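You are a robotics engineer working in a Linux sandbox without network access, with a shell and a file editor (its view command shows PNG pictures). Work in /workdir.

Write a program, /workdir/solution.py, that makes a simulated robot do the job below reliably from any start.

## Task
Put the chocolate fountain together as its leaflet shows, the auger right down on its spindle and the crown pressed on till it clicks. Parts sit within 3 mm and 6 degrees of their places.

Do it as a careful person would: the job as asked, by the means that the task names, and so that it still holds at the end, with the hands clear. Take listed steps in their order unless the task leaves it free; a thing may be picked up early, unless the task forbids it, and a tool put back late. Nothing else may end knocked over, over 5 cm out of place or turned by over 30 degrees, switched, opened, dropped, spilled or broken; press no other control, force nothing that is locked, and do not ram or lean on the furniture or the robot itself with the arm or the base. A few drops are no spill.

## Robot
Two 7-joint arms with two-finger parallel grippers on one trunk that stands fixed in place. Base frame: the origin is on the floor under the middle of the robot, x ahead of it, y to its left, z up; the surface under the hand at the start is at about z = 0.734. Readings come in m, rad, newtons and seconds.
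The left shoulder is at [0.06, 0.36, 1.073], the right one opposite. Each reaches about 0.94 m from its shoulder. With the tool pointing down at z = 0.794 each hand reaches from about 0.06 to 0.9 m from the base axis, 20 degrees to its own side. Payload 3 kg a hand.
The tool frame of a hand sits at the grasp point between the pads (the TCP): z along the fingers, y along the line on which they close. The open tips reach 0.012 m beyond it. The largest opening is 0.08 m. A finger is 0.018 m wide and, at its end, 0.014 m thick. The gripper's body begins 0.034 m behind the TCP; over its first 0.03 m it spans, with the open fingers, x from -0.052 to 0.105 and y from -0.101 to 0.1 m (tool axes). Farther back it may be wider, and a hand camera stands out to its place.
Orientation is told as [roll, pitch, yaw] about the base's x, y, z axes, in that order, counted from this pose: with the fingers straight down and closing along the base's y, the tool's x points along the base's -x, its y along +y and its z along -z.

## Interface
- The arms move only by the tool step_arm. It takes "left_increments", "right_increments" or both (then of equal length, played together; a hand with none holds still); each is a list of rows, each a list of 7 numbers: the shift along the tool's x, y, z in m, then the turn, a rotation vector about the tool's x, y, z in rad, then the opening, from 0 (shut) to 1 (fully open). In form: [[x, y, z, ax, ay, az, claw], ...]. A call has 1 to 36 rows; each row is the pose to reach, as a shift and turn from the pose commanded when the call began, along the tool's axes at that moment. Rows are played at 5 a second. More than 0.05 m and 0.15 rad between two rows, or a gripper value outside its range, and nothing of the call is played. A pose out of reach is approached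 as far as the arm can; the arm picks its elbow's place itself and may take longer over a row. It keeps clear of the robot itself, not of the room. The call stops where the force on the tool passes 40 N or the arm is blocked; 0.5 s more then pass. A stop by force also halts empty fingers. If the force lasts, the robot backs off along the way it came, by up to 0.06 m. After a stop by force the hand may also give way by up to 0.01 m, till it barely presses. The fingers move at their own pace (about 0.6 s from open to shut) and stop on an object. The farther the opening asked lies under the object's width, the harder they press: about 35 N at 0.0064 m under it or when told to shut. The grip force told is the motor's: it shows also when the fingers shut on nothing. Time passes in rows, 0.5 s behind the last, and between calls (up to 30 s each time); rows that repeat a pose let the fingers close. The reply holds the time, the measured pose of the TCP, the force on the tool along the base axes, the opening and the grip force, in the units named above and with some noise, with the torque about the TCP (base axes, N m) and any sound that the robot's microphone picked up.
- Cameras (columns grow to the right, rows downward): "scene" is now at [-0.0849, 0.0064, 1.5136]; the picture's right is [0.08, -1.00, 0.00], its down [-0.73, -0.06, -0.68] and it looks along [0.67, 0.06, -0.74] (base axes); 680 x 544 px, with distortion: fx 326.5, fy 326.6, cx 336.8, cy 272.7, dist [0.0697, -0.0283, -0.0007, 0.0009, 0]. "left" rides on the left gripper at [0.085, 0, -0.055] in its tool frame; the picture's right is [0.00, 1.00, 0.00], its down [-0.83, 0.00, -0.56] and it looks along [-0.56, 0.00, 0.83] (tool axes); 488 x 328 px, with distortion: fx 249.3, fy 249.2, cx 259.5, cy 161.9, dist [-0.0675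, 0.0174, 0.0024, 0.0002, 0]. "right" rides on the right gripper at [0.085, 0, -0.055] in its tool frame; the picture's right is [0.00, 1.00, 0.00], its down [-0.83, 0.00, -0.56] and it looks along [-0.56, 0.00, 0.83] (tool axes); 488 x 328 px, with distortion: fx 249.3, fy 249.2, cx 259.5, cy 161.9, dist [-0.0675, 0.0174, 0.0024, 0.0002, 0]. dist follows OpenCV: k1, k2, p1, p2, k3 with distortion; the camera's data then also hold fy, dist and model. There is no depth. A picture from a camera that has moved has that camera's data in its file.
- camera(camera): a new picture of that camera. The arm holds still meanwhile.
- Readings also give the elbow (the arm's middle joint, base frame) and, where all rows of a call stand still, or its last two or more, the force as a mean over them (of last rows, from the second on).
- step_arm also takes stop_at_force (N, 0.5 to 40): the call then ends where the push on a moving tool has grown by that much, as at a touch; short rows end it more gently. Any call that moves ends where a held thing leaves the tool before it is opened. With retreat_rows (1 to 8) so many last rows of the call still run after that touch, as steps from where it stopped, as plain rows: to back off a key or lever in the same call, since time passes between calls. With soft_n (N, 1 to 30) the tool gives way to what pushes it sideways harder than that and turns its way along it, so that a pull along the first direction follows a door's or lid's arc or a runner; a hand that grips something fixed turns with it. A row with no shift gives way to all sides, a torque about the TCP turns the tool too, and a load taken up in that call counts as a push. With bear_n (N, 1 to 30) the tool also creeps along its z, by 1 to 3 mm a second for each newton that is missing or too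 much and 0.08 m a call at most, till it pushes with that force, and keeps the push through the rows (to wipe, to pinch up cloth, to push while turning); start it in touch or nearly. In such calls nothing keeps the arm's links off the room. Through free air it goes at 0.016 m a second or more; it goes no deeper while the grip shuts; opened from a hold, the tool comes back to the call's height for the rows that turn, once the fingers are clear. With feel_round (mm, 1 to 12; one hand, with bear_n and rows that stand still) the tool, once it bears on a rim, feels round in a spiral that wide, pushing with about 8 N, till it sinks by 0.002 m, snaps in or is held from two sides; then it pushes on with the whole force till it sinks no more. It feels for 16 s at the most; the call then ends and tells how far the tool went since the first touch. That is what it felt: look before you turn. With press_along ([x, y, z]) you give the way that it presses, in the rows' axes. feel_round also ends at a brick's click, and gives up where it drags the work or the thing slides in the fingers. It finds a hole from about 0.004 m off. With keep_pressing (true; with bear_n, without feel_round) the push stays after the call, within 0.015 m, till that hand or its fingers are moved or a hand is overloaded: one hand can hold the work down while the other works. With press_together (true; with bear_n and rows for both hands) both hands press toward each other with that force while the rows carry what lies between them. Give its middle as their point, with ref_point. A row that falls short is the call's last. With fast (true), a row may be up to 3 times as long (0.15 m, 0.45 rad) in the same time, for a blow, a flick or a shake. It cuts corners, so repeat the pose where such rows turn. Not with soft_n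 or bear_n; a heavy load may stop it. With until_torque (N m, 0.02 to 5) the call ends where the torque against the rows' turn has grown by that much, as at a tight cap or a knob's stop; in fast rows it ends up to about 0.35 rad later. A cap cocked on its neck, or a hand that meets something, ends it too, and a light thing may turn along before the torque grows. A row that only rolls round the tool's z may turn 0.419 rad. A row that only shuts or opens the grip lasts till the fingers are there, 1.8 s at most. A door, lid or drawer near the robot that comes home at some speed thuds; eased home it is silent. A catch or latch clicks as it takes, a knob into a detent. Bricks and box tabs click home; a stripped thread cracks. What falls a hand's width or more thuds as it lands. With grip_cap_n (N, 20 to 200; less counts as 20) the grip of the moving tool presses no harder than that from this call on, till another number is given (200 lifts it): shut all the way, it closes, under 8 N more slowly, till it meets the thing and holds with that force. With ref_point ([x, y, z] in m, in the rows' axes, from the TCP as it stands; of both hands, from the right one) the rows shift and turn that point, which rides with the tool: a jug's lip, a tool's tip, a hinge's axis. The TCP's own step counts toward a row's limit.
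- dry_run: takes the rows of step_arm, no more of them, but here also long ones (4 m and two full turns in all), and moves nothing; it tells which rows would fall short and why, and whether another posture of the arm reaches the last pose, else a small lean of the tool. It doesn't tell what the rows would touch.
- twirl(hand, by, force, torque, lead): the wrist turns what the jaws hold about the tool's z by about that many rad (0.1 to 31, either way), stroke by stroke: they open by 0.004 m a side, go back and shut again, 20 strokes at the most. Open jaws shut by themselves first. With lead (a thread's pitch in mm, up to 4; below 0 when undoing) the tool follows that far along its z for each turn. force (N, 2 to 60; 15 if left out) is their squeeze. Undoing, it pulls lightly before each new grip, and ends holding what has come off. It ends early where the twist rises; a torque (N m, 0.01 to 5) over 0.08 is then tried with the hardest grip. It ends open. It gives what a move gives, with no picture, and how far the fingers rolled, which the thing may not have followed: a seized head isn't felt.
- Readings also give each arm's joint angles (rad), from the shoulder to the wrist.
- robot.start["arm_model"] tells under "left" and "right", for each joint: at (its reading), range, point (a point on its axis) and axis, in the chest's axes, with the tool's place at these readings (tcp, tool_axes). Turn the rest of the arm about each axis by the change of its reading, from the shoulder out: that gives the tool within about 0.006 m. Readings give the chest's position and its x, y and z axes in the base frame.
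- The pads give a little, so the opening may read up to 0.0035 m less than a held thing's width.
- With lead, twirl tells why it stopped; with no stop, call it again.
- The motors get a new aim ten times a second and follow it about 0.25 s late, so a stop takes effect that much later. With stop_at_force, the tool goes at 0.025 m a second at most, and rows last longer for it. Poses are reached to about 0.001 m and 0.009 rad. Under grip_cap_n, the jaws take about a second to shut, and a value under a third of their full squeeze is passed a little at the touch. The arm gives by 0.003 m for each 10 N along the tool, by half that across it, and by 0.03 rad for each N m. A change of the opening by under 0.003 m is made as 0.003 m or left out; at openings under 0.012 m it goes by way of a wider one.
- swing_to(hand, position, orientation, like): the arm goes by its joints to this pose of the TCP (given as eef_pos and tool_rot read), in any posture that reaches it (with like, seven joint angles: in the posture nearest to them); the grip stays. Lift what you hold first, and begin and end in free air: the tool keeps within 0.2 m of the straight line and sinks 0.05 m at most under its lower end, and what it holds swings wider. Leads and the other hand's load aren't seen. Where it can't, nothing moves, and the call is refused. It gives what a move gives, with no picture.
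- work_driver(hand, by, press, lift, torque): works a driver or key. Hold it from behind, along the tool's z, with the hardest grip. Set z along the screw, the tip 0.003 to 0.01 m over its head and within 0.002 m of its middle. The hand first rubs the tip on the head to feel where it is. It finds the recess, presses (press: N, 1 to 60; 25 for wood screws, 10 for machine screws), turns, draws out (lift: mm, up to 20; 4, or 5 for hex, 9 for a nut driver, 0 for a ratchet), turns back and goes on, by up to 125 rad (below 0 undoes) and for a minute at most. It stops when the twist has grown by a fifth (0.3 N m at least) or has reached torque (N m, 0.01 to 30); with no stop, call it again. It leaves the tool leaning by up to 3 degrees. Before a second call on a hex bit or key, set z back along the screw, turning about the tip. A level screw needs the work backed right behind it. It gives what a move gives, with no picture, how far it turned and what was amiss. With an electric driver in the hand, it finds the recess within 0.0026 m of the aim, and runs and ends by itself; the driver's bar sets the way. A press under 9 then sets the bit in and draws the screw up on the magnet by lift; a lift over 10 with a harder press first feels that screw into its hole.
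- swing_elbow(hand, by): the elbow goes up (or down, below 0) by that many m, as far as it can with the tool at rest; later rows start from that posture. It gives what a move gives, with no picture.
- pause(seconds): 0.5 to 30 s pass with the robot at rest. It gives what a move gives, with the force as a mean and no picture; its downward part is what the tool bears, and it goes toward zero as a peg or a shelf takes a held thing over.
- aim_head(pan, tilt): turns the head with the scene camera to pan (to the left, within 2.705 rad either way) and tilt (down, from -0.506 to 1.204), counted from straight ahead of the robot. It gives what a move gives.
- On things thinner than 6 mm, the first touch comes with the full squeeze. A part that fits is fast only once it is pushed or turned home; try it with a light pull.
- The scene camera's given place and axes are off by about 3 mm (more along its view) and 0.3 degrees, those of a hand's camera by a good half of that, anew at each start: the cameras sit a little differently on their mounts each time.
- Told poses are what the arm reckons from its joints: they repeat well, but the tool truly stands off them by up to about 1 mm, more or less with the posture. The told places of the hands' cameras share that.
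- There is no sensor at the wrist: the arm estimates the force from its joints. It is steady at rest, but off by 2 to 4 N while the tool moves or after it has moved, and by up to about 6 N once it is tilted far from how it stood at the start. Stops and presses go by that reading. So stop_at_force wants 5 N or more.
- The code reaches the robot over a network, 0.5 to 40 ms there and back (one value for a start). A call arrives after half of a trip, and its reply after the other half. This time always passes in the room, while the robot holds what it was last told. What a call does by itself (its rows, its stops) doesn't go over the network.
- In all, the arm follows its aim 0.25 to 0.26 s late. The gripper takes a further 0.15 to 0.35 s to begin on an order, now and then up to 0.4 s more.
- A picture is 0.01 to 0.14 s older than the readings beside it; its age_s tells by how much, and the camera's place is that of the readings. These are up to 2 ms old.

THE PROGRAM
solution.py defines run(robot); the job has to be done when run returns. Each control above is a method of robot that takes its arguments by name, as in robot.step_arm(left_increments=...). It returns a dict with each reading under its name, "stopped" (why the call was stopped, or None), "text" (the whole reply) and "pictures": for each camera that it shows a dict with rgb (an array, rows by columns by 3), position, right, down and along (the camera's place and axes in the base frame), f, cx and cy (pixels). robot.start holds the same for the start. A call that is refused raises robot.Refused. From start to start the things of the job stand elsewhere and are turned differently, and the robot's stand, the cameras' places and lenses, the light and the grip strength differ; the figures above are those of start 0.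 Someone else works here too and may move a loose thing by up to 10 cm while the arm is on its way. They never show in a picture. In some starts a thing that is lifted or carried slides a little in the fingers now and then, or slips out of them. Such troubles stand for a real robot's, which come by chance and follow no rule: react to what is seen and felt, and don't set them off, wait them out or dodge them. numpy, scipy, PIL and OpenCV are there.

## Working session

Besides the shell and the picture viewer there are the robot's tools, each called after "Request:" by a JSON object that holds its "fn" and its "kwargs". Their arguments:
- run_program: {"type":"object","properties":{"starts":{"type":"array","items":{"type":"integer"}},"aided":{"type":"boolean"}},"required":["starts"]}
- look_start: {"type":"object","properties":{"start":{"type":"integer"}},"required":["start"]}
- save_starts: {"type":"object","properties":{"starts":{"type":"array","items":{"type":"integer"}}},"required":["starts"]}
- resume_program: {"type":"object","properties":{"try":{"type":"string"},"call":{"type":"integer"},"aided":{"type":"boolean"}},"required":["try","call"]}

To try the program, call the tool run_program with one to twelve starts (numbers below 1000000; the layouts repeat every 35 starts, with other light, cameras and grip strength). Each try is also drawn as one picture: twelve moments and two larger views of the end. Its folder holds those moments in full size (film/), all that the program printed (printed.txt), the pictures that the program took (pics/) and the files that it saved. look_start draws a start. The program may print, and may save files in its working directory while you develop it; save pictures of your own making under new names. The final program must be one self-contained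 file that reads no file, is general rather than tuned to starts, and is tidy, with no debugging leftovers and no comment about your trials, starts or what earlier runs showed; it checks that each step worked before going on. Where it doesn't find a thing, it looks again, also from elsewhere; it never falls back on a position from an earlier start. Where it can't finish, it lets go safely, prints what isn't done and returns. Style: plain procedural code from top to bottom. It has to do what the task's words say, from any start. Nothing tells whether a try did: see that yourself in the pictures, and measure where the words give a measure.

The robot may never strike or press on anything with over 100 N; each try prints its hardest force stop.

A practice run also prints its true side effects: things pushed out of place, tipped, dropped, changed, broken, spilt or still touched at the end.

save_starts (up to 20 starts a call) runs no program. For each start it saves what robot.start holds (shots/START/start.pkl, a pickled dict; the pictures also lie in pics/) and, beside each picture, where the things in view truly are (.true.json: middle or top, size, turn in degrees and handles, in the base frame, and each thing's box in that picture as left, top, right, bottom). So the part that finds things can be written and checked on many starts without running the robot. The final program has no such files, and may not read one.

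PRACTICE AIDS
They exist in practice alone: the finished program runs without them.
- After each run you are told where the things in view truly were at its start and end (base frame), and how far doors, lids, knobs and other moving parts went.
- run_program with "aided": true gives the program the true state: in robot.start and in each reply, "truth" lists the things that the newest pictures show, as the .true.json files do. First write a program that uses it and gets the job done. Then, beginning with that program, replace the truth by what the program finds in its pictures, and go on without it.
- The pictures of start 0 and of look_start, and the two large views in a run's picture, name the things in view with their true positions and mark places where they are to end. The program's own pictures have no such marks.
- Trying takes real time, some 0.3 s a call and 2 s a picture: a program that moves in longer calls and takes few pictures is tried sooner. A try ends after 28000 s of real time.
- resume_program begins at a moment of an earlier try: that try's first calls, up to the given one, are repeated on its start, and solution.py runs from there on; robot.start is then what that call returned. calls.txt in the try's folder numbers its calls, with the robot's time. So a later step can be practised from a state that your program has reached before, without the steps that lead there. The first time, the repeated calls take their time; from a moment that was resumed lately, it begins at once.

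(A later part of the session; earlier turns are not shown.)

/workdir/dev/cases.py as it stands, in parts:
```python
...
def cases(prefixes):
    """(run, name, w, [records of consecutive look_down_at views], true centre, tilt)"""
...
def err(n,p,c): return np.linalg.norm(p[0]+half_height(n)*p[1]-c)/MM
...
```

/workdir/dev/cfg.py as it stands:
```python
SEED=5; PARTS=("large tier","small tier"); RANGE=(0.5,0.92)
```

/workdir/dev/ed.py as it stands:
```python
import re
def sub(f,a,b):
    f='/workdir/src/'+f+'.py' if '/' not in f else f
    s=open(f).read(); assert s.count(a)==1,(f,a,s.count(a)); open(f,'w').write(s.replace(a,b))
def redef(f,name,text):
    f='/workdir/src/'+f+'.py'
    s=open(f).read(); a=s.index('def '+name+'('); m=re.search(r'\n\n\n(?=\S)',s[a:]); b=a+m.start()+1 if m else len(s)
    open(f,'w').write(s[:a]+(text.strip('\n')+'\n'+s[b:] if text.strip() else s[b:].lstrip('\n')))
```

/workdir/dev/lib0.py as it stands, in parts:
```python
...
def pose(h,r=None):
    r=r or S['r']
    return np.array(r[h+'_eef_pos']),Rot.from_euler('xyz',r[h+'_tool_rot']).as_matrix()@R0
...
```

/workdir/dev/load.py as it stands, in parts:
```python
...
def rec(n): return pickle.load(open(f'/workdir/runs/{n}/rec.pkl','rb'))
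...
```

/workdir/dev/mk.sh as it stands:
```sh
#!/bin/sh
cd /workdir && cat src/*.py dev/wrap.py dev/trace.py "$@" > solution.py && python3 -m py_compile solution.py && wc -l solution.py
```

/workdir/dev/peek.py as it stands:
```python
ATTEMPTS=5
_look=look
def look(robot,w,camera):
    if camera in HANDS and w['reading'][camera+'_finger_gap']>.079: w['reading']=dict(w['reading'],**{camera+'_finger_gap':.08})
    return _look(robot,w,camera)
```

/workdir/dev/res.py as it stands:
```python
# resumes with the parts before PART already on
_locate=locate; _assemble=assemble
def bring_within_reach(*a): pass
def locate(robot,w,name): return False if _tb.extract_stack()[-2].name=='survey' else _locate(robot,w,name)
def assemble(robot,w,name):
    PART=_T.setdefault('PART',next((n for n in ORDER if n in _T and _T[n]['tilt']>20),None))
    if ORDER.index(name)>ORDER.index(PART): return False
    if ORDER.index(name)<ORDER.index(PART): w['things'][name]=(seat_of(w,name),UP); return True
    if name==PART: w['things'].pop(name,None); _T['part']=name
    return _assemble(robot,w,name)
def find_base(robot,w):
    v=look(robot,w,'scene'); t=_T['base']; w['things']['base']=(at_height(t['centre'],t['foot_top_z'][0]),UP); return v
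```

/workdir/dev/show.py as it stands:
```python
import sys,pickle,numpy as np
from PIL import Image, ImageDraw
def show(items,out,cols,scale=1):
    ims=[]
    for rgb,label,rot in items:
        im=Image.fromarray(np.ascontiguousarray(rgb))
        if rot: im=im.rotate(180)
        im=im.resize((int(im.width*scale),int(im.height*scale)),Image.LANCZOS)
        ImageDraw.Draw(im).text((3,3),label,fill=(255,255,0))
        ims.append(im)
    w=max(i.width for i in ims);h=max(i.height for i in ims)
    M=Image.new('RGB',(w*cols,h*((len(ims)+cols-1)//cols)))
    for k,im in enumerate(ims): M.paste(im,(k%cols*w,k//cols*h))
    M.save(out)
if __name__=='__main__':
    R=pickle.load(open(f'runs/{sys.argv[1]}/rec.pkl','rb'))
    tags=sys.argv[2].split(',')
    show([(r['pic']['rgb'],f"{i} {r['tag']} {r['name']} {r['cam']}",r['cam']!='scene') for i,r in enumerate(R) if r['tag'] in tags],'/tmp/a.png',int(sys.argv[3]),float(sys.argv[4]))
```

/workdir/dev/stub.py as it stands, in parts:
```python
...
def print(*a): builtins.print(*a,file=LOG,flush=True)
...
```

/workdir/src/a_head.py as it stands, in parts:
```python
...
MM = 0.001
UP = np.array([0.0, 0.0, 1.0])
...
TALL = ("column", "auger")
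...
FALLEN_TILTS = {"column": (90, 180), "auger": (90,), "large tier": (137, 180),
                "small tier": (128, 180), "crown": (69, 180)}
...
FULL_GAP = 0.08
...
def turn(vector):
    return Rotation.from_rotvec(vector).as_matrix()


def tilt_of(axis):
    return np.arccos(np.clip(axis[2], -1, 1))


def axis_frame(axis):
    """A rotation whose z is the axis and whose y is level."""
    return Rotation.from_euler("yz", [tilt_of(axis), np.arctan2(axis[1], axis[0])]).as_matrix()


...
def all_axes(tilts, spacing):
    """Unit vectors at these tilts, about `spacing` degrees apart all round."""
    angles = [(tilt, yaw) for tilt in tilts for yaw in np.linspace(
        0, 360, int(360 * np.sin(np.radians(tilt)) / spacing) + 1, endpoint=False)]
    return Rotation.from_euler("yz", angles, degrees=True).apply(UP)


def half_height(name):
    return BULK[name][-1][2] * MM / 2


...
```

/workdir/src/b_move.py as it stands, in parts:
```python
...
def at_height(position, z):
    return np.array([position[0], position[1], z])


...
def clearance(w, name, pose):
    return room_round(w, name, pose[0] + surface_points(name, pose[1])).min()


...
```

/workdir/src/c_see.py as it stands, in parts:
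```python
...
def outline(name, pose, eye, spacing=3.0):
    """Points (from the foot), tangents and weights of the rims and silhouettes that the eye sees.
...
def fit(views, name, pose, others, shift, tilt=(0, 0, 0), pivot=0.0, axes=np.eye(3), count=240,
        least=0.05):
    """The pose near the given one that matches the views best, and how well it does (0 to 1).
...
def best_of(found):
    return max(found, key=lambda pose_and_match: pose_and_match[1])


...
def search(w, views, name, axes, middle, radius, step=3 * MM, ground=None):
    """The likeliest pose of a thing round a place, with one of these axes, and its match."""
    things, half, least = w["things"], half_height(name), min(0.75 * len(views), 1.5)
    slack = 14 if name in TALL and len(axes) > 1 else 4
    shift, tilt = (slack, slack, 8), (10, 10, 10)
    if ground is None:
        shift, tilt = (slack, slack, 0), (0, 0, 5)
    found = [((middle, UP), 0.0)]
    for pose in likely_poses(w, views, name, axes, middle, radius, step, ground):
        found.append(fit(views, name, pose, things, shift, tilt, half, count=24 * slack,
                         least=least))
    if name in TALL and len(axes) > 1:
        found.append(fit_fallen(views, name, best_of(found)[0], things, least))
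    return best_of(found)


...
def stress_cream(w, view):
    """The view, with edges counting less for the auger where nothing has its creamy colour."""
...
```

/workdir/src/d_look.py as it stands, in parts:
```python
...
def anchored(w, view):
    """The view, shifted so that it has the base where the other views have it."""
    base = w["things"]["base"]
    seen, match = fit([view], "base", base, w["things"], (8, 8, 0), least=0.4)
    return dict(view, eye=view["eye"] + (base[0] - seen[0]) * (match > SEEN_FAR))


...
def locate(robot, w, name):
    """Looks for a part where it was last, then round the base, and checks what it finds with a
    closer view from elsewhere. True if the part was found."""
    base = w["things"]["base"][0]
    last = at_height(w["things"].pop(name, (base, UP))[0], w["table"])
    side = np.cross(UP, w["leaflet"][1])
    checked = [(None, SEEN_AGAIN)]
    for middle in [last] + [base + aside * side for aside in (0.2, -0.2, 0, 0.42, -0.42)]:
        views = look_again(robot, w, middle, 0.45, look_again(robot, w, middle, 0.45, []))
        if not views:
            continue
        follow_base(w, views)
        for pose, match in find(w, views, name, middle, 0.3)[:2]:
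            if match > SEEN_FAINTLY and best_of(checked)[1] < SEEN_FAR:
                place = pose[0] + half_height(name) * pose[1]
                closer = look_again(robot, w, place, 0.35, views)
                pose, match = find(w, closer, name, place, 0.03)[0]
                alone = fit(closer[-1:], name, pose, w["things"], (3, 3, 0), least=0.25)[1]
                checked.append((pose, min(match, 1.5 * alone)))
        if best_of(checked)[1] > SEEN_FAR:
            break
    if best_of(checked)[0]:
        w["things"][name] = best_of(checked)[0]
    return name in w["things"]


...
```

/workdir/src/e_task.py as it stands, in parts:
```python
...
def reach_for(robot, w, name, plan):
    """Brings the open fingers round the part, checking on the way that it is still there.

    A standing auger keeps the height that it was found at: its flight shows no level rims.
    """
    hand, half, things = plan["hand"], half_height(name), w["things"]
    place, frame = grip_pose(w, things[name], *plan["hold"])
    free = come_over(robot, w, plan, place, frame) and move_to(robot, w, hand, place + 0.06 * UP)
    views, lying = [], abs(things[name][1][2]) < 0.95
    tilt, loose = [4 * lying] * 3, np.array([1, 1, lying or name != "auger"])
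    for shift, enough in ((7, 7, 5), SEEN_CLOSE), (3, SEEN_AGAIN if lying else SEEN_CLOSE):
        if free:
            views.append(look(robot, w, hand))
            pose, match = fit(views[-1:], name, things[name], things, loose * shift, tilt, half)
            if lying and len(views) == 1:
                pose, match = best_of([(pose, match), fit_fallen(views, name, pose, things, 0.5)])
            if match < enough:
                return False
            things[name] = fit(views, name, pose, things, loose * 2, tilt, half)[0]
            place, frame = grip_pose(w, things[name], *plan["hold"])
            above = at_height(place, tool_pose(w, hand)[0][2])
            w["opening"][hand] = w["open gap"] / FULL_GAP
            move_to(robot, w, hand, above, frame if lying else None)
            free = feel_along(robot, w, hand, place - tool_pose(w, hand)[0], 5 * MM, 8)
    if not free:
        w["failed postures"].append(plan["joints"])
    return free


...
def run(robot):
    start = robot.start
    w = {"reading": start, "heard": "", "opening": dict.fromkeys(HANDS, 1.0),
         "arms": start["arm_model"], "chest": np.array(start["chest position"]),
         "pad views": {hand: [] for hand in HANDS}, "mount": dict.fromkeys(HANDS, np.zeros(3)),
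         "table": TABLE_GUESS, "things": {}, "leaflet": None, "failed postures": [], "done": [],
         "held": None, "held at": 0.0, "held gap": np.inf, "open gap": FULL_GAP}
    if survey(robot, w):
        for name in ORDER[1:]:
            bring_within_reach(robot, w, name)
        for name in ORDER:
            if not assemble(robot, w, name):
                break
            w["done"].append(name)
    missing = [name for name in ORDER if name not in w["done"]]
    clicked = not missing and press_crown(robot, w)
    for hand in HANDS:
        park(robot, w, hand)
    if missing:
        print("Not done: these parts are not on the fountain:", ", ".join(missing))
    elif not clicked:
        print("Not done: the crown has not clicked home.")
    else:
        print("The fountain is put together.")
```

```bash
cd /workdir && grep -vE "pic|search|on_tower" runs/041_start98/log.txt | sed -n 2,40p | tr -s ' ' | cut -c1-120
```

```text
! find column m 0.20 tilt 90.0 err [-220.9 -184. 0.4] true tilt 90 r 346 z 22
! find column m 0.14 tilt 90.0 err [-201.7 -137.9 0.3] true tilt 90 r 346 z 22
 fit locate column (3, 3, 0) m 0.31 d [0. 0. 0.] tilt 90.0 err [-201.7 -137.9 0.3] true tilt 90
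! find column m 0.28 tilt 90.1 err [0.9 1.6 0. ] true tilt 90 r 346 z 22
! find column m 0.27 tilt 89.9 err [1.7 0.7 2. ] true tilt 90 r 346 z 22
 fit locate column (3, 3, 0) m 0.19 d [ 0.3 -0.1 0. ] tilt 89.9 err [2. 0.6 2. ] true tilt 90
 !locate column True
PLAN assemble column NONE t 141.2
PLAN set_aside column left grip 118 lean 70 cost 4.1 [-0.3 0.8 0. 0.8 0.3 1.7 1.1] t 141.2
 fit reach_for column [7 7 5] m 0.44 d [-0.8 -0.3 -0.5] tilt 90.8 err [0.2 0.6 0.5] true tilt 90
 fit fit_fallen column (2, 22, 30) m 0.44 d [-0.1 -0.1 -0.6] tilt 90.5 err [0.2 0.5 0.2] true tilt 90
 fit reach_for column [2 2 2] m 0.44 d [-0. -0.1 -0.1] tilt 90.4 err [0.2 0.4 0.2] true tilt 90
 fit reach_for column [3 3 3] m 0.39 d [-0.7 -0.5 0.4] tilt 89.9 err [-0.3 -0.1 1.1] true tilt 90
 fit reach_for column [2 2 2] m 0.36 d [ 0.1 -0.1 0. ] tilt 90.0 err [-0.2 -0.2 1.1] true tilt 90
 reach_for column True
 take column True gap 0.0314 table err 0.3
 carry column True h 26.6 F [-2.0, -1.7, -0.5] gap 0.0314
 fit look_at_held column (1.5, 1, 0) m 0.64 d [ 0.8 -2.1 0. ] tilt 1.1 err [ 0.6 0.2 -1.1] true tilt 1
 fit look_at_held column (6, 1, 16) m 0.66 d [ 0.8 -2. 0.4] tilt 1.1 err [ 0.6 0.2 -0.7] true tilt 1
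 fit look_at_held column (1.5, 1, 0) m 0.64 d [ 0.2 -0.6 0. ] tilt 1.2 err [ 0.3 0.7 -1. ] true tilt 1
 fit look_at_held column (6, 1, 16) m 0.65 d [ 0.2 -0.6 0.3] tilt 1.3 err [ 0.3 0.8 -0.7] true tilt 1
 !set_aside column True
! find column m 0.44 tilt 0.0 err [1.8 1.1 0.3] true tilt 0 r 196 z 70
! find column m 0.45 tilt 0.0 err [1.7 1.1 0.3] true tilt 0 r 196 z 70
 fit locate column (3, 3, 0) m 0.49 d [-0.1 0.2 0. ] tilt 0.0 err [1.7 1.3 0.3] true tilt 0
 !locate column True
PLAN assemble column left grip 118 lean 0 cost 0.1 [ 0.1 0.3 -0. 1.6 -0. 1.2 -2.5] t 192.5
 fit reach_for column [7 7 5] m 0.52 d [-0.5 -0.7 0.5] tilt 0.0 err [1.3 0.5 0.7] true tilt 0
 fit reach_for column [2 2 2] m 0.52 d [0. 0. 0.] tilt 0.0 err [1.3 0.5 0.7] true tilt 0
 fit reach_for column [3 3 3] m 0.48 d [-0.4 -0.2 -0.1] tilt 0.0 err [0.9 0.3 0.6] true tilt 0
 fit reach_for column [2 2 2] m 0.49 d [0.3 0.1 0.1] tilt 0.0 err [1.2 0.4 0.8] true tilt 0
 reach_for column True
 take column True gap 0.0318 table err 0.8
 carry column True h 122.8 F [-0.3, -0.6, -0.9] gap 0.0318
 fit look_at_held column (1.5, 1, 0) m 0.50 d [-0.3 -0.5 0. ] tilt 0.1 err [ 1.5 -0. 0.6] true tilt 0
 fit look_at_held column (6, 1, 16) m 0.52 d [-0.2 -0.4 -0.4] tilt 0.2 err [ 1.2 -0.1 0.1] true tilt 0
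 fit look_at_held column (1.5, 1, 0) m 0.54 d [ 0.4 0.3 -0. ] tilt 0.1 err [0.9 0.5 1.2] true tilt 0
 fit look_at_held column (6, 1, 16) m 0.53 d [ 0.4 0.2 -0.4] tilt 0.2 err [0.6 0.4 0.8] true tilt 0
 fit see_tower base (4, 4, 0) m 0.46 d [-0.3 -0.6 0. ] tilt 0.0 err [1.4 0.1 1.3] true tilt 0
```

```bash
cd /workdir && cat dev/drop.py dev/dr.sh; echo 'SEED=11; PARTS=("column",); RANGE=(0.25,0.7)' > dev/cfg.py; sh dev/mk.sh dev/cfg.py dev/drop.py
```

```text
# induced drop of one part somewhere along its first carry
_follow=follow; _D={}
def follow(robot,w,hand,shifts,spins,step=0.03):
    if not _D:
        g=np.random.default_rng(zlib.crc32(repr(robot.start['left_eef_pos']).encode())+SEED); _D.update(part=PARTS[g.integers(len(PARTS))],f=g.uniform(*RANGE),n=0)
    if _tb.extract_stack()[-2].name=='carry' and _T.get('part')==_D['part'] and not _D['n']:
        _D['n']=1; way=np.vstack([np.zeros(6),np.hstack([shifts,spins])]); L=np.r_[0,np.cumsum(np.linalg.norm(np.diff(way[:,:3],axis=0),axis=1)+1e-7)]
        at=np.arange(0.02,L[-1]*_D['f']+.02,0.02); rows=np.column_stack([np.interp(at,L,c) for c in way.T]); F=tool_pose(w,hand)[1]
        o=np.where(np.arange(len(rows))>=len(rows)-2,(w['held gap']+.006)/.08,0)
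        note(w,robot.step_arm(**{hand+'_increments':np.column_stack([rows[:,:3]@F,rows[:,3:]@F,o]).tolist()})); w['held gap']=np.inf
        log(f"!DROP {_D['part']} h {held_height(w,hand):.0f} r {np.linalg.norm((tool_pose(w,hand)[0]-w['things']['base'][0])[:2])/MM:.0f}")
        return False
    return _follow(robot,w,hand,shifts,spins,step)
_assemble=assemble
def assemble(robot,w,name):
    if _D.get('n'): return False
    return _assemble(robot,w,name)
for d in runs/$1*; do echo $d; sed -n '/DROP/,$p' $d/log.txt | grep "DROP\|  find\|PLAN set_aside\|Error\|STOP\|assemble .* \(True\|False\)\|!carry\|!swing\|!take\|shift_free\|clear_the" | grep -v "lower_to\|set_down feel" | tr -s ' ' | sed 's/true tilt/tt/;s/stopped in row/row/;s/err \[[-0-9. ]*\] tt/&/;s/\(cost [0-9.]*\).*/\1/;s/! find//' | cut -c1-75 | head -${2:-12}; done
1696 solution.py
```

Request:
{"fn": "run_program", "kwargs": {"starts": [70,72,73,74,76,77,79,80,81,83,87,99], "aided": true}}

```text
start 70: the program ran to its end; ended at 175 s after 87 calls; force stops 0; side effects: none; picture: runs/042_start70/film.png
truly, at the start (base frame, m): fountain base middle [0.591, 0.141, 0.773], turned -128.0 degrees; fountain column middle [0.736, 0.342, 0.794], turned 137.0 degrees; fountain auger middle [0.459, 0.063, 0.817], turned -132.0 degrees; large fountain tier middle [0.802, 0.232, 0.743], turned 70.0 degrees; small fountain tier middle [0.554, -0.062, 0.741], turned -9.0 degrees; fountain crown middle [0.419, -0.037, 0.735], turned -10.0 degrees; fountain leaflet middle [0.824, -0.095, 0.857], turned -121.0 degrees; auger stand middle [0.459, 0.063, 0.747], turned -132.0 degrees
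truly, at the end (base frame, m): fountain base middle [0.591, 0.141, 0.773], turned -128.0 degrees; fountain column middle [0.591, 0.141, 0.86], turned -14.0 degrees; fountain auger middle [0.459, 0.063, 0.817], turned -132.0 degrees; large fountain tier middle [0.802, 0.232, 0.743], turned 70.0 degrees; small fountain tier middle [0.554, -0.062, 0.741], turned -9.0 degrees; fountain crown middle [0.419, -0.037, 0.735], turned -10.0 degrees
Not done: these parts are not on the fountain: auger, large tier, small tier, crown

start 72: the program ran to its end; ended at 418 s after 155 calls; force stops 0; side effects: none; picture: runs/042_start72/film.png
truly, at the start (base frame, m): fountain base middle [0.661, 0.083, 0.773], turned 60.0 degrees; fountain column middle [0.744, 0.315, 0.794], turned 98.0 degrees; fountain auger middle [0.46, -0.008, 0.817], turned -115.0 degrees; large fountain tier middle [0.894, 0.186, 0.743], turned -44.0 degrees; small fountain tier middle [0.543, -0.15, 0.741], turned 22.0 degrees; fountain crown middle [0.385, -0.074, 0.735], turned 178.0 degrees; auger stand middle [0.46, -0.008, 0.747], turned -115.0 degrees; fountain leaflet middle [0.839, -0.172, 0.857], turned -124.0 degrees
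truly, at the end (base frame, m): fountain base middle [0.661, 0.084, 0.773], turned 61.0 degrees; fountain column middle [0.661, 0.084, 0.86], turned 165.0 degrees; fountain auger middle [0.46, -0.008, 0.817], turned -115.0 degrees; large fountain tier middle [0.897, 0.186, 0.743], turned -43.0 degrees; small fountain tier middle [0.543, -0.15, 0.741], turned 22.0 degrees; fountain crown middle [0.385, -0.074, 0.735], turned 178.0 degrees
Not done: these parts are not on the fountain: auger, large tier, small tier, crown

start 73: the program ran to its end; ended at 273 s after 120 calls; force stops 0; side effects: none; picture: runs/042_start73/film.png
truly, at the start (base frame, m): fountain base middle [0.721, 0.205, 0.784], turned -138.0 degrees; fountain column middle [0.903, 0.126, 0.805], turned 17.0 degrees; fountain auger middle [0.561, 0.041, 0.828], turned -145.0 degrees; large fountain tier middle [0.872, 0.33, 0.754], turned 72.0 degrees; small fountain tier middle [0.671, -0.062, 0.752], turned 110.0 degrees; fountain crown middle [0.46, 0.019, 0.746], turned 41.0 degrees; auger stand middle [0.561, 0.041, 0.758], turned -145.0 degrees
truly, at the end (base frame, m): fountain base middle [0.721, 0.205, 0.784], turned -138.0 degrees; fountain column middle [0.721, 0.205, 0.871], turned 12.0 degrees; fountain auger middle [0.561, 0.041, 0.828], turned -145.0 degrees; large fountain tier middle [0.872, 0.33, 0.754], turned 72.0 degrees; small fountain tier middle [0.671, -0.062, 0.752], turned 110.0 degrees; fountain crown middle [0.46, 0.019, 0.746], turned 41.0 degrees
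Not done: these parts are not on the fountain: auger, large tier, small tier, crown

start 74: the program ran to its end; ended at 98 s after 63 calls; force stops 0; side effects: none; picture: runs/042_start74/film.png
truly, at the start (base frame, m): fountain base middle [0.756, 0.153, 0.779], turned -129.0 degrees; fountain column middle [0.787, 0.386, 0.8], turned 69.0 degrees; fountain auger middle [0.579, 0.176, 0.823], turned -132.0 degrees; large fountain tier middle [0.902, 0.328, 0.749], turned 121.0 degrees; small fountain tier middle [0.655, -0.061, 0.748], turned 115.0 degrees; fountain crown middle [0.509, 0.051, 0.741], turned -68.0 degrees; auger stand middle [0.579, 0.176, 0.753], turned -132.0 degrees
truly, at the end (base frame, m): fountain base middle [0.756, 0.153, 0.779], turned -129.0 degrees; fountain column middle [0.756, 0.154, 0.866], turned 45.0 degrees; fountain auger middle [0.579, 0.176, 0.823], turned -132.0 degrees; large fountain tier middle [0.902, 0.328, 0.749], turned 121.0 degrees; small fountain tier middle [0.655, -0.061, 0.748], turned 115.0 degrees; fountain crown middle [0.509, 0.051, 0.741], turned -68.0 degrees
Not done: these parts are not on the fountain: auger, large tier, small tier, crown

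start 76: the program ran to its end; ended at 184 s after 91 calls; force stops 0; side effects: none; picture: runs/042_start76/film.png
truly, at the start (base frame, m): fountain base middle [0.72, 0.035, 0.779], turned 147.0 degrees; fountain column middle [0.752, 0.314, 0.8], turned -17.0 degrees; fountain auger middle [0.555, 0.096, 0.823], turned -133.0 degrees; large fountain tier middle [0.9, 0.138, 0.749], turned 133.0 degrees; small fountain tier middle [0.523, -0.053, 0.747], turned 126.0 degrees; fountain crown middle [0.611, -0.104, 0.741], turned -140.0 degrees; auger stand middle [0.555, 0.096, 0.753], turned -133.0 degrees
truly, at the end (base frame, m): fountain base middle [0.72, 0.035, 0.779], turned 147.0 degrees; fountain column middle [0.72, 0.035, 0.866], turned 90.0 degrees; fountain auger middle [0.555, 0.096, 0.823], turned -133.0 degrees; large fountain tier middle [0.9, 0.138, 0.749], turned 133.0 degrees; small fountain tier middle [0.523, -0.053, 0.747], turned 126.0 degrees; fountain crown middle [0.611, -0.104, 0.741], turned -140.0 degrees
Not done: these parts are not on the fountain: auger, large tier, small tier, crown

start 77: the program ran to its end; ended at 101 s after 64 calls; force stops 0; side effects: none; picture: runs/042_start77/film.png
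truly, at the start (base frame, m): fountain base middle [0.732, 0.112, 0.784], turned -130.0 degrees; fountain column middle [0.582, 0.196, 0.805], turned -114.0 degrees; fountain auger middle [0.527, 0.006, 0.828], turned -158.0 degrees; large fountain tier middle [0.872, 0.325, 0.754], turned 36.0 degrees; small fountain tier middle [0.689, -0.065, 0.752], turned 63.0 degrees; fountain crown middle [0.642, -0.194, 0.746], turned -97.0 degrees; auger stand middle [0.527, 0.006, 0.757], turned -158.0 degrees
truly, at the end (base frame, m): fountain base middle [0.732, 0.112, 0.784], turned -130.0 degrees; fountain column middle [0.732, 0.112, 0.871], turned -114.0 degrees; fountain auger middle [0.527, 0.006, 0.828], turned -158.0 degrees; large fountain tier middle [0.872, 0.325, 0.754], turned 36.0 degrees; small fountain tier middle [0.689, -0.065, 0.752], turned 63.0 degrees; fountain crown middle [0.642, -0.194, 0.746], turned -97.0 degrees
Not done: these parts are not on the fountain: auger, large tier, small tier, crown

start 79: the program ran to its end; ended at 1094 s after 284 calls; force stops 0; side effects: none; picture: runs/042_start79/film.png
truly, at the start (base frame, m): fountain base middle [0.738, 0.092, 0.77], turned 99.0 degrees; fountain column middle [0.567, 0.291, 0.791], turned 177.0 degrees; fountain auger middle [0.57, -0.001, 0.814], turned -56.0 degrees; large fountain tier middle [0.725, 0.332, 0.74], turned -154.0 degrees; small fountain tier middle [0.794, -0.101, 0.738], turned -67.0 degrees; fountain crown middle [0.684, -0.13, 0.732], turned -109.0 degrees; auger stand middle [0.57, -0.001, 0.744], turned -56.0 degrees
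truly, at the end (base frame, m): fountain base middle [0.738, 0.092, 0.77], turned 99.0 degrees; fountain column middle [0.689, 0.3, 0.764], turned 148.0 degrees; fountain auger middle [0.57, -0.001, 0.814], turned -56.0 degrees; large fountain tier middle [0.732, 0.337, 0.74], turned -155.0 degrees; small fountain tier middle [0.794, -0.101, 0.738], turned -67.0 degrees; fountain crown middle [0.684, -0.13, 0.732], turned -109.0 degrees
Not done: these parts are not on the fountain: column, auger, large tier, small tier, crown

start 80: the program ran to its end; ended at 207 s after 100 calls; force stops 0; side effects: none; picture: runs/042_start80/film.png
truly, at the start (base frame, m): fountain base middle [0.736, 0.077, 0.783], turned -106.0 degrees; fountain column middle [0.614, 0.269, 0.804], turned 61.0 degrees; fountain auger middle [0.554, 0.071, 0.827], turned -94.0 degrees; large fountain tier middle [0.795, 0.394, 0.753], turned -110.0 degrees; small fountain tier middle [0.778, -0.121, 0.751], turned -176.0 degrees; fountain crown middle [0.542, -0.067, 0.745], turned 103.0 degrees; auger stand middle [0.554, 0.071, 0.756], turned -94.0 degrees
truly, at the end (base frame, m): fountain base middle [0.736, 0.077, 0.783], turned -106.0 degrees; fountain column middle [0.735, 0.077, 0.87], turned -4.0 degrees; fountain auger middle [0.554, 0.071, 0.827], turned -94.0 degrees; large fountain tier middle [0.795, 0.394, 0.753], turned -110.0 degrees; small fountain tier middle [0.778, -0.121, 0.751], turned -176.0 degrees; fountain crown middle [0.542, -0.067, 0.745], turned 103.0 degrees
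Not done: these parts are not on the fountain: auger, large tier, small tier, crown

start 81: the program ran to its end; ended at 182 s after 89 calls; force stops 0; side effects: none; picture: runs/042_start81/film.png
truly, at the start (base frame, m): fountain base middle [0.509, 0.097, 0.77], turned -104.0 degrees; fountain column middle [0.673, 0.138, 0.791], turned -154.0 degrees; fountain auger middle [0.486, -0.044, 0.814], turned -99.0 degrees; large fountain tier middle [0.657, 0.394, 0.74], turned -85.0 degrees; small fountain tier middle [0.641, -0.105, 0.738], turned -87.0 degrees; fountain crown middle [0.455, -0.127, 0.732], turned 180.0 degrees; fountain leaflet middle [0.922, 0.082, 0.853], turned -112.0 degrees; auger stand middle [0.486, -0.044, 0.743], turned -99.0 degrees
truly, at the end (base frame, m): fountain base middle [0.509, 0.097, 0.77], turned -104.0 degrees; fountain column middle [0.509, 0.097, 0.857], turned 60.0 degrees; fountain auger middle [0.486, -0.044, 0.814], turned -99.0 degrees; large fountain tier middle [0.657, 0.394, 0.74], turned -85.0 degrees; small fountain tier middle [0.641, -0.105, 0.738], turned -87.0 degrees; fountain crown middle [0.455, -0.127, 0.732], turned 180.0 degrees
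Not done: these parts are not on the fountain: auger, large tier, small tier, crown

start 83: the program ran to its end; ended at 305 s after 139 calls; force stops 0; side effects: none; picture: runs/042_start83/film.png
truly, at the start (base frame, m): fountain base middle [0.648, 0.039, 0.769], turned -15.0 degrees; fountain column middle [0.548, 0.187, 0.79], turned 126.0 degrees; fountain auger middle [0.436, -0.02, 0.813], turned -123.0 degrees; large fountain tier middle [0.821, 0.234, 0.739], turned -109.0 degrees; small fountain tier middle [0.499, -0.187, 0.738], turned -130.0 degrees; fountain crown middle [0.352, -0.085, 0.731], turned 122.0 degrees; fountain leaflet middle [0.814, -0.226, 0.853], turned -120.0 degrees; auger stand middle [0.436, -0.02, 0.743], turned -123.0 degrees
truly, at the end (base frame, m): fountain base middle [0.648, 0.039, 0.769], turned -15.0 degrees; fountain column middle [0.648, 0.039, 0.856], turned 91.0 degrees; fountain auger middle [0.436, -0.02, 0.813], turned -123.0 degrees; large fountain tier middle [0.821, 0.234, 0.739], turned -109.0 degrees; small fountain tier middle [0.499, -0.187, 0.738], turned -130.0 degrees; fountain crown middle [0.352, -0.085, 0.731], turned 122.0 degrees
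Not done: these parts are not on the fountain: auger, large tier, small tier, crown

start 87: the program ran to its end; ended at 98 s after 63 calls; force stops 0; side effects: none; picture: runs/042_start87/film.png
truly, at the start (base frame, m): fountain base middle [0.63, 0.113, 0.771], turned 116.0 degrees; fountain column middle [0.732, 0.284, 0.792], turned -175.0 degrees; fountain auger middle [0.547, -0.04, 0.815], turned -129.0 degrees; large fountain tier middle [0.882, 0.219, 0.741], turned -104.0 degrees; small fountain tier middle [0.69, -0.141, 0.739], turned 60.0 degrees; fountain crown middle [0.499, -0.111, 0.733], turned 37.0 degrees; auger stand middle [0.547, -0.04, 0.745], turned -129.0 degrees; fountain leaflet middle [0.906, -0.205, 0.855], turned -125.0 degrees
truly, at the end (base frame, m): fountain base middle [0.63, 0.113, 0.771], turned 116.0 degrees; fountain column middle [0.63, 0.114, 0.858], turned 165.0 degrees; fountain auger middle [0.547, -0.04, 0.815], turned -129.0 degrees; large fountain tier middle [0.882, 0.219, 0.741], turned -104.0 degrees; small fountain tier middle [0.69, -0.141, 0.739], turned 60.0 degrees; fountain crown middle [0.499, -0.111, 0.733], turned 37.0 degrees
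Not done: these parts are not on the fountain: auger, large tier, small tier, crown

start 99: the program ran to its end; ended at 196 s after 95 calls; force stops 0; side effects: none; picture: runs/042_start99/film.png
truly, at the start (base frame, m): fountain base middle [0.681, 0.041, 0.788], turned -123.0 degrees; fountain column middle [0.582, 0.211, 0.809], turned -173.0 degrees; fountain auger middle [0.495, 0.059, 0.832], turned -119.0 degrees; large fountain tier middle [0.806, 0.233, 0.758], turned 47.0 degrees; small fountain tier middle [0.592, -0.119, 0.756], turned 63.0 degrees; fountain crown middle [0.452, -0.027, 0.75], turned -124.0 degrees; fountain leaflet middle [0.916, -0.115, 0.872], turned -142.0 degrees; auger stand middle [0.495, 0.059, 0.762], turned -119.0 degrees
truly, at the end (base frame, m): fountain base middle [0.681, 0.041, 0.788], turned -123.0 degrees; fountain column middle [0.681, 0.042, 0.875], turned -165.0 degrees; fountain auger middle [0.495, 0.059, 0.832], turned -119.0 degrees; large fountain tier middle [0.806, 0.233, 0.758], turned 47.0 degrees; small fountain tier middle [0.592, -0.119, 0.756], turned 63.0 degrees; fountain crown middle [0.452, -0.027, 0.75], turned -124.0 degrees
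Not done: these parts are not on the fountain: auger, large tier, small tier, crown
```

```bash
cd /workdir && for s in 79 72 83; do echo == $s; sed -n '/DROP/,$p' runs/042_start$s/log.txt | grep -vE "pic|search|on_tower|fit locate|\[2 2 2\]|locate column True|PLAN assemble column NONE|look_at_held|!set_aside|!take" | tr -s ' ' | sed 's/true tilt/tt/;s/stopped in row/row/;s/column //' | cut -c1-105 | head -$([ $s = 79 ] && echo 16 || echo 13); done; python3 - <<'EOF'
import sys; sys.path.insert(0,'dev')
from load import *
R=rec('042_start79'); K=[k for k,r in enumerate(R) if r['tag']=='reach_for'][2:5]
show([(cv2.resize(R[k]['pic']['rgb'],(390,262)),str(k),0) for k in [K[0]-1]+K],'/tmp/a.png',4)
EOF
```

```text
== 79
!DROP h 122 r 183
 !carry False h 122.4 F [-0.9, 0.4, 1.9] gap 0.038
 !put_on False
! find m 0.26 tilt 90.0 err [ 5.5 -8.1 -20.3] tt 71 r 214 z 42
! find m 0.19 tilt 90.0 err [-14.5 10.2 -20.3] tt 71 r 214 z 42
! find m 0.16 tilt 155.8 err [ 112.3 -307.8 120.8] tt 71 r 214 z 42
! find m 0.24 tilt 89.8 err [ -9.9 3.6 -19.2] tt 71 r 214 z 42
! find m 0.21 tilt 90.1 err [ 3.8 -5.7 -19.7] tt 71 r 214 z 42
! find m 0.11 tilt 90.2 err [ 41.7 -390.6 -21.1] tt 71 r 214 z 42
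! find m 0.24 tilt 89.4 err [ 186.5 -560.9 -19.6] tt 71 r 214 z 42
! find m 0.15 tilt 90.1 err [ 232.5 -566.3 -19.4] tt 71 r 214 z 42
! find m 0.30 tilt 89.4 err [ -4.8 2.3 -21.2] tt 71 r 214 z 42
! find m 0.22 tilt 90.0 err [ -7.2 5.5 -20.7] tt 71 r 214 z 42
! find m 0.32 tilt 0.0 err [ 49. -205.5 104.2] tt 71 r 214 z 42
! find m 0.18 tilt 0.0 err [ 47.8 -209.3 90. ] tt 71 r 214 z 42
! find m 0.32 tilt 0.0 err [ 49. -205.5 104.2] tt 71 r 214 z 42
== 72
!DROP h 123 r 168
 !carry False h 122.8 F [-0.3, 0.5, 1.8] gap 0.0378
 !put_on False
! find m 0.36 tilt 90.2 err [4.9 3.6 2.3] tt 90 r 112 z 22
! find m 0.32 tilt 89.3 err [5.3 5.8 6.6] tt 90 r 112 z 22
PLAN set_aside NONE t 88.0
PLAN set_aside NONE t 88.0
 !shift_free True
! find m 0.33 tilt 78.8 err [ 8.9 -1.8 20.1] tt 90 r 103 z 21
! find m 0.31 tilt 90.3 err [ 8.4 -0.1 2.2] tt 90 r 103 z 21
PLAN set_aside NONE t 171.4
PLAN set_aside left grip 12 lean 120 cost 3.8 [ 0.1 0.4 0. 1.5 0.5 1.1 -1.5] t 171.4
 fit reach_for [7 7 5] m 0.57 d [-9.6 -0.3 -1.5] tilt 90.7 err [-0.6 -0.3 0.1] tt 90
== 83
!DROP h 122 r 77
 !carry False h 121.8 F [-3.3, -1.0, -0.9] gap 0.0374
 !put_on False
! find m 0.39 tilt 26.8 err [-1. 2.1 -0.7] tt 27 r 115 z 72
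! find m 0.41 tilt 26.6 err [-1. 2.2 -0.4] tt 27 r 115 z 72
PLAN set_aside left grip 118 lean 0 cost 1.1 [ 0.5 0.4 -0. 1.5 -0.2 1.7 0.9] t 104.0
 fit reach_for [7 7 5] m 0.62 d [ 1.2 -2.6 0.8] tilt 26.5 err [ 0.2 -0.3 0.5] tt 27
 fit fit_fallen (2, 22, 30) m 0.62 d [ 0.1 0. -0. ] tilt 26.5 err [ 0.2 -0.3 0.5] tt 27
 fit reach_for [3 3 3] m 0.13 d [ 1.3 5.7 -0.2] tilt 29.5 err [ 4.7 -8.7 2.5] tt 37
 !reach_for False
! find m 0.33 tilt 35.8 err [-0.5 2.2 1.2] tt 37 r 125 z 68
! find m 0.36 tilt 36.1 err [-0.2 2.3 0.6] tt 37 r 125 z 68
PLAN set_aside left grip 118 lean 0 cost 1.0 [ 0.5 0.5 -0. 1.3 -0.2 1.9 -0.4] t 171.0
```

View /tmp/a.png

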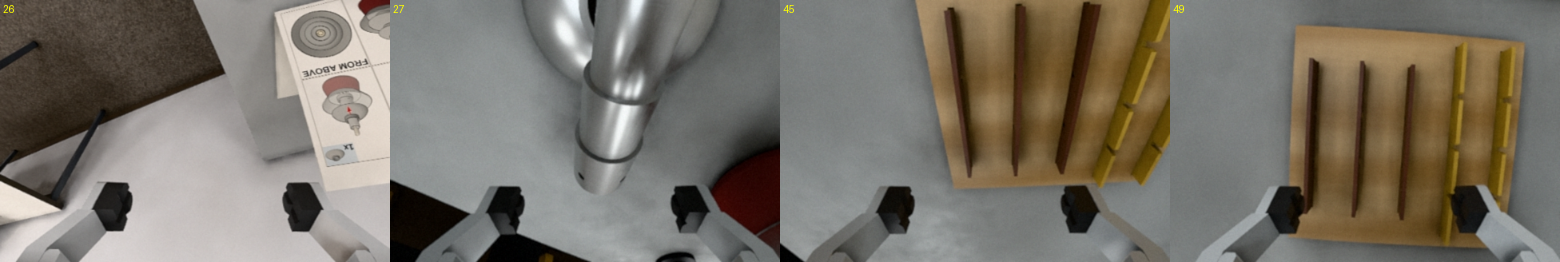

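```bash
cd /workdir && cat > /tmp/e.py <<'EOF'
import sys; sys.path.insert(0,'dev')
from ed import *
redef('c_see','fit_fallen','''
def fit_fallen(views, name, pose, others, least, slope=0):
    """A wide and thorough fit, since shadow and highlights resemble a lying part's outline.

    With a slope (degrees), one end is first raised as if it lay on something.
    """
    half, loose = half_height(name), 4 if slope else 1
    axis = turn(np.radians(slope) * axis_frame(pose[1])[:, 1]) @ pose[1]
    foot = pose[0] + half * (pose[1] - axis + abs(axis[2] - pose[1][2]) * UP)
    return fit(views, name, (foot, axis), others, (2 * loose, 22, 30), (3, loose, 0), half,
               axis_frame(axis).T, 4000, least)
''')
sub('c_see','''        found.append(fit_fallen(views, name, best_of(found)[0], things, least))
''','''        pose = best_of(found)[0]
        propped = ground is None and clearance(w, name, pose) < 0
        for slope in (0, -10, 10, -20, 20) if propped else (0,):
            found.append(fit_fallen(views, name, pose, things, least, slope))
''')
EOF
python3 /tmp/e.py; cat > dev/y4.py <<'EOF'
from cases import *
for tag,n,w,V,c,tilt in cases(sys.argv[1:]):
    if tilt<50 or n not in TALL: continue
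    W=[stress_cream(w,anchored(w,v)) for v in V]; t0=time.time()
    p,m=search(w,W,n,all_axes(FALLEN_TILTS[n],6),c,.06)
    print(f"{tag} {n} tt{tilt} z{(c[2]-w['table'])/MM:.0f} | {m:.2f} e{err(n,p,c):.0f} tilt {np.degrees(tilt_of(p[1])):.0f} ({time.time()-t0:.0f}s)",flush=True)
EOF
timeout 560 python3 dev/y4.py 042_start79 042_start72 042_start73 016 017; grep -n "" runs/042_start79/calls.txt | sed -n 18,28p | tr '\n' ';'
```

```text
016_start1:6 column tt90 z22 | 0.38 e2 tilt 90 (3s)
016_start19:12 auger tt90 z12 | 0.41 e1 tilt 90 (2s)
016_start25:6 column tt90 z22 | 0.47 e10 tilt 90 (3s)
016_start26:12 auger tt90 z12 | 0.31 e1 tilt 90 (2s)
016_start32:6 column tt90 z22 | 0.33 e20 tilt 90 (3s)
016_start32:11 column tt90 z22 | 0.34 e1 tilt 90 (3s)
016_start5:12 auger tt90 z12 | 0.34 e2 tilt 90 (2s)
016_start5:32 auger tt90 z12 | 0.40 e2 tilt 90 (2s)
042_start72:6 column tt90 z22 | 0.39 e7 tilt 90 (3s)
042_start72:14 column tt90 z22 | 0.34 e9 tilt 90 (3s)
042_start73:6 column tt90 z22 | 0.38 e2 tilt 90 (3s)
042_start73:11 column tt90 z22 | 0.39 e1 tilt 90 (3s)
042_start79:6 column tt71 z43 | 0.34 e5 tilt 72 (6s)
18:18 37.8 s camera;19:19 38.9 s step_arm;20:20 39.6 s step_arm;21:21 41.2 s step_arm;22:22 43.5 s step_arm;23:23 45.8 s step_arm;24:24 46.9 s step_arm;25:25 48.4 s step_arm;26:26 49.5 s step_arm;27:27 50.7 s step_arm;28:28 52.2 s swing_to;
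```

```bash
cd /workdir && sh dev/mk.sh dev/res.py dev/peek.py
```

```text
1704 solution.py
```

Request:
{"fn": "resume_program", "kwargs": {"try": "042_start79", "call": 27, "aided": true}}

```text
start 79: the program ran to its end; ended at 484 s after 127 calls; force stops 0; side effects: none; picture: runs/043_start79/film.png
truly, at the start (base frame, m): fountain base middle [0.738, 0.092, 0.77], turned 99.0 degrees; fountain column middle [0.567, 0.291, 0.791], turned 177.0 degrees; fountain auger middle [0.57, -0.001, 0.814], turned -56.0 degrees; large fountain tier middle [0.725, 0.332, 0.74], turned -154.0 degrees; small fountain tier middle [0.794, -0.101, 0.738], turned -67.0 degrees; fountain crown middle [0.684, -0.13, 0.732], turned -109.0 degrees; auger stand middle [0.57, -0.001, 0.744], turned -56.0 degrees
truly, at the end (base frame, m): fountain base middle [0.738, 0.092, 0.77], turned 99.0 degrees; fountain column middle [0.689, 0.3, 0.764], turned 148.0 degrees; fountain auger middle [0.57, -0.001, 0.814], turned -56.0 degrees; large fountain tier middle [0.732, 0.337, 0.74], turned -155.0 degrees; small fountain tier middle [0.794, -0.101, 0.738], turned -67.0 degrees; fountain crown middle [0.684, -0.13, 0.732], turned -109.0 degrees
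Not done: these parts are not on the fountain: column, auger, large tier, small tier, crown
```

```bash
cd /workdir && grep -vE "pic|search (base|column)|on_tower|fit locate|\[2 2 2\]|locate column True|look_at_held|!set_aside|!take" runs/043_start79/log.txt | tr -s ' ' | sed 's/true tilt/tt/;s/stopped in row/row/;s/column //' | cut -c1-105 | head -24
```

```text
 fit survey base (2, 2, 5) m 0.49 d [-0. -0.2 1.1] tilt 0.0 err [-0.1 1.3 2.6] tt 0
 search large tier x1 m 0.18 tilt 0.0 err [-0.7 1.2 2.1] tt 0
 search small tier x1 m 0.42 tilt 0.0 err [0.3 2.7 2.1] tt 0
 search stand x1 m 0.49 tilt 0.0 err [0.6 2.3 1.6] tt 0
 search crown x1 m 0.40 tilt 0.0 err [0.6 2.7 2.1] tt 0
! find m 0.29 tilt 90.1 err [ -19.8 -466.6 -18.6] tt 71 r 214 z 41
! find m 0.29 tilt 102.8 err [ 85.3 -472.6 25.9] tt 71 r 214 z 41
PLAN assemble NONE t 103.1
PLAN set_aside left grip 118 lean 30 cost 2.8 [ 0.9 0.8 -0.2 1.1 -1.4 0.9 -1.3] t 103.1
 fit reach_for [7 7 5] m 0.13 d [ 0.7 -3.8 -0.1] tilt 102.8 err [ 85.9 -475.9 25.7] tt 71
 fit fit_fallen (2, 22, 30) m 0.13 d [11.3 1.3 3.9] tilt 103.1 err [ 97.2 -474.3 29.3] tt 71
 !reach_for False
! find m 0.20 tilt 90.0 err [ 267.1 -641. -18.9] tt 71 r 214 z 41
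! find m 0.14 tilt 90.0 err [ 299.6 -666. -18.6] tt 71 r 214 z 41
! find m 0.25 tilt 89.8 err [ 4.9 -15.3 -19.9] tt 71 r 214 z 41
! find m 0.18 tilt 89.9 err [ 4.8 -15.4 -19.8] tt 71 r 214 z 41
! find m 0.23 tilt 89.5 err [ 186.6 -560. -18. ] tt 71 r 214 z 41
! find m 0.15 tilt 90.4 err [ 232.8 -564.3 -18.5] tt 71 r 214 z 41
! find m 0.28 tilt 90.2 err [ 4. 9.7 -18.3] tt 71 r 214 z 41
! find m 0.21 tilt 90.4 err [ -3.6 2.4 -18.7] tt 71 r 214 z 41
! find m 0.10 tilt 5.8 err [ 54.2 -208.1 100.9] tt 71 r 214 z 41
! find m 0.28 tilt 89.8 err [173.7 424. -18.8] tt 71 r 214 z 41
! find m 0.34 tilt 90.4 err [172.7 449.8 -19.7] tt 71 r 214 z 41
PLAN assemble NONE t 323.1
```

```bash
cd /workdir && cat > /tmp/e.py <<'EOF'
import sys; sys.path.insert(0,'dev')
from ed import *
sub('e_task','''            if match < enough:
                return False
''','''            if match < enough:
                w["not there"] += [(name, place)] if lying else []
                return False
''')
sub('e_task','''         "held": None, "held at": 0.0, "held gap": np.inf, "open gap": FULL_GAP}''','''         "not there": [], "held": None, "held at": 0.0, "held gap": np.inf, "open gap": FULL_GAP}''')
sub('d_look','''                checked.append((pose, min(match, 1.5 * alone)))
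''','''                misses = sum(sought == name and np.linalg.norm(spot - place) < 0.12
                             for sought, spot in w["not there"])
                checked.append((pose, min(match, 1.5 * alone) - 0.05 * misses))
''')
sub('d_look','''closer view from elsewhere. True if the part was found."""''','''closer view from elsewhere; places where a hand has missed it count less. True if found."""''')
EOF
python3 /tmp/e.py; cat >> dev/peek.py <<'EOF'
_sv=survey
def survey(robot,w):
    r=_sv(robot,w); t=_T['large tier']; w['things'].setdefault('large tier',(at_height(t['centre'],w['table']),UP)); return r
EOF
sh dev/mk.sh dev/res.py dev/peek.py
```

```text
1710 solution.py
```

Request:
{"fn": "resume_program", "kwargs": {"try": "042_start79", "call": 27, "aided": true}}

```text
start 79: the program ran to its end; ended at 918 s after 230 calls; force stops 0; side effects: none; picture: runs/044_start79/film.png
truly, at the start (base frame, m): fountain base middle [0.738, 0.092, 0.77], turned 99.0 degrees; fountain column middle [0.567, 0.291, 0.791], turned 177.0 degrees; fountain auger middle [0.57, -0.001, 0.814], turned -56.0 degrees; large fountain tier middle [0.725, 0.332, 0.74], turned -154.0 degrees; small fountain tier middle [0.794, -0.101, 0.738], turned -67.0 degrees; fountain crown middle [0.684, -0.13, 0.732], turned -109.0 degrees; auger stand middle [0.57, -0.001, 0.744], turned -56.0 degrees
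truly, at the end (base frame, m): fountain base middle [0.738, 0.092, 0.77], turned 99.0 degrees; fountain column middle [0.583, 0.213, 0.791], turned 0.0 degrees; fountain auger middle [0.57, -0.001, 0.814], turned -56.0 degrees; large fountain tier middle [0.732, 0.337, 0.74], turned -155.0 degrees; small fountain tier middle [0.794, -0.101, 0.738], turned -67.0 degrees; fountain crown middle [0.684, -0.13, 0.732], turned -109.0 degrees
Not done: these parts are not on the fountain: column, auger, large tier, small tier, crown
```

```bash
cd /workdir && grep -vE "pic|search|survey|on_tower|fit locate|\[2 2 2\]|locate column True|look_at_held|!set_aside|!take|assemble column NONE" runs/044_start79/log.txt | tr -s ' ' | sed 's/true tilt/tt/;s/stopped in row/row/;s/column //' | cut -c1-95 | head -24
```

```text
! find m 0.27 tilt 90.0 err [ -21.4 -467.1 -19. ] tt 71 r 214 z 41
! find m 0.26 tilt 102.4 err [ 64.6 -474.7 25.1] tt 71 r 214 z 41
PLAN set_aside left grip 118 lean 20 cost 2.4 [ 1. 0.8 -0.2 1.3 -1.6 1. -1.1] t 101.9
 fit reach_for [7 7 5] m 0.12 d [ 0.2 -3.4 -4.5] tilt 100.3 err [ 64.2 -477.9 23.3] tt 71
 fit fit_fallen (2, 22, 30) m 0.12 d [ 0.1 0.1 -0. ] tilt 100.3 err [ 64.4 -477.9 23.2] tt 71
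 !reach_for False
! find m 0.19 tilt 89.8 err [ 255.4 -652.2 -19.6] tt 71 r 214 z 41
! find m 0.13 tilt 89.9 err [ 259.6 -697.9 -20. ] tt 71 r 214 z 41
! find m 0.25 tilt 89.7 err [ 4.7 -15. -19.7] tt 71 r 214 z 41
! find m 0.18 tilt 89.8 err [ 3.4 -12.1 -18.5] tt 71 r 214 z 41
! find m 0.28 tilt 79.0 err [ 212.3 -299.8 -20.1] tt 71 r 214 z 41
! find m 0.23 tilt 93.9 err [ 206.1 -298.6 -16. ] tt 71 r 214 z 41
! find m 0.28 tilt 90.0 err [ -34.3 -468. -19. ] tt 71 r 214 z 41
! find m 0.25 tilt 101.8 err [ 0.3 -481.9 22.6] tt 71 r 214 z 41
! find m 0.10 tilt 17.3 err [ 72.5 -198.1 108. ] tt 71 r 214 z 41
! find m 0.31 tilt 90.0 err [174.3 424.8 -19. ] tt 71 r 214 z 41
! find m 0.32 tilt 90.2 err [172.4 458.6 -18.5] tt 71 r 214 z 41
PLAN set_aside NONE t 368.6
PLAN set_aside NONE t 368.6
 !shift_free False
 !clear_the_way False
! find m 0.35 tilt 90.3 err [ 95.3 426. -20. ] tt 71 r 214 z 41
! find m 0.27 tilt 90.1 err [ 56.2 424.1 -18.4] tt 71 r 214 z 41
PLAN set_aside left grip 118 lean 90 cost 5.3 [-0.6 0.7 0. 1. 0.1 1.1 1. ] t 401.3
```

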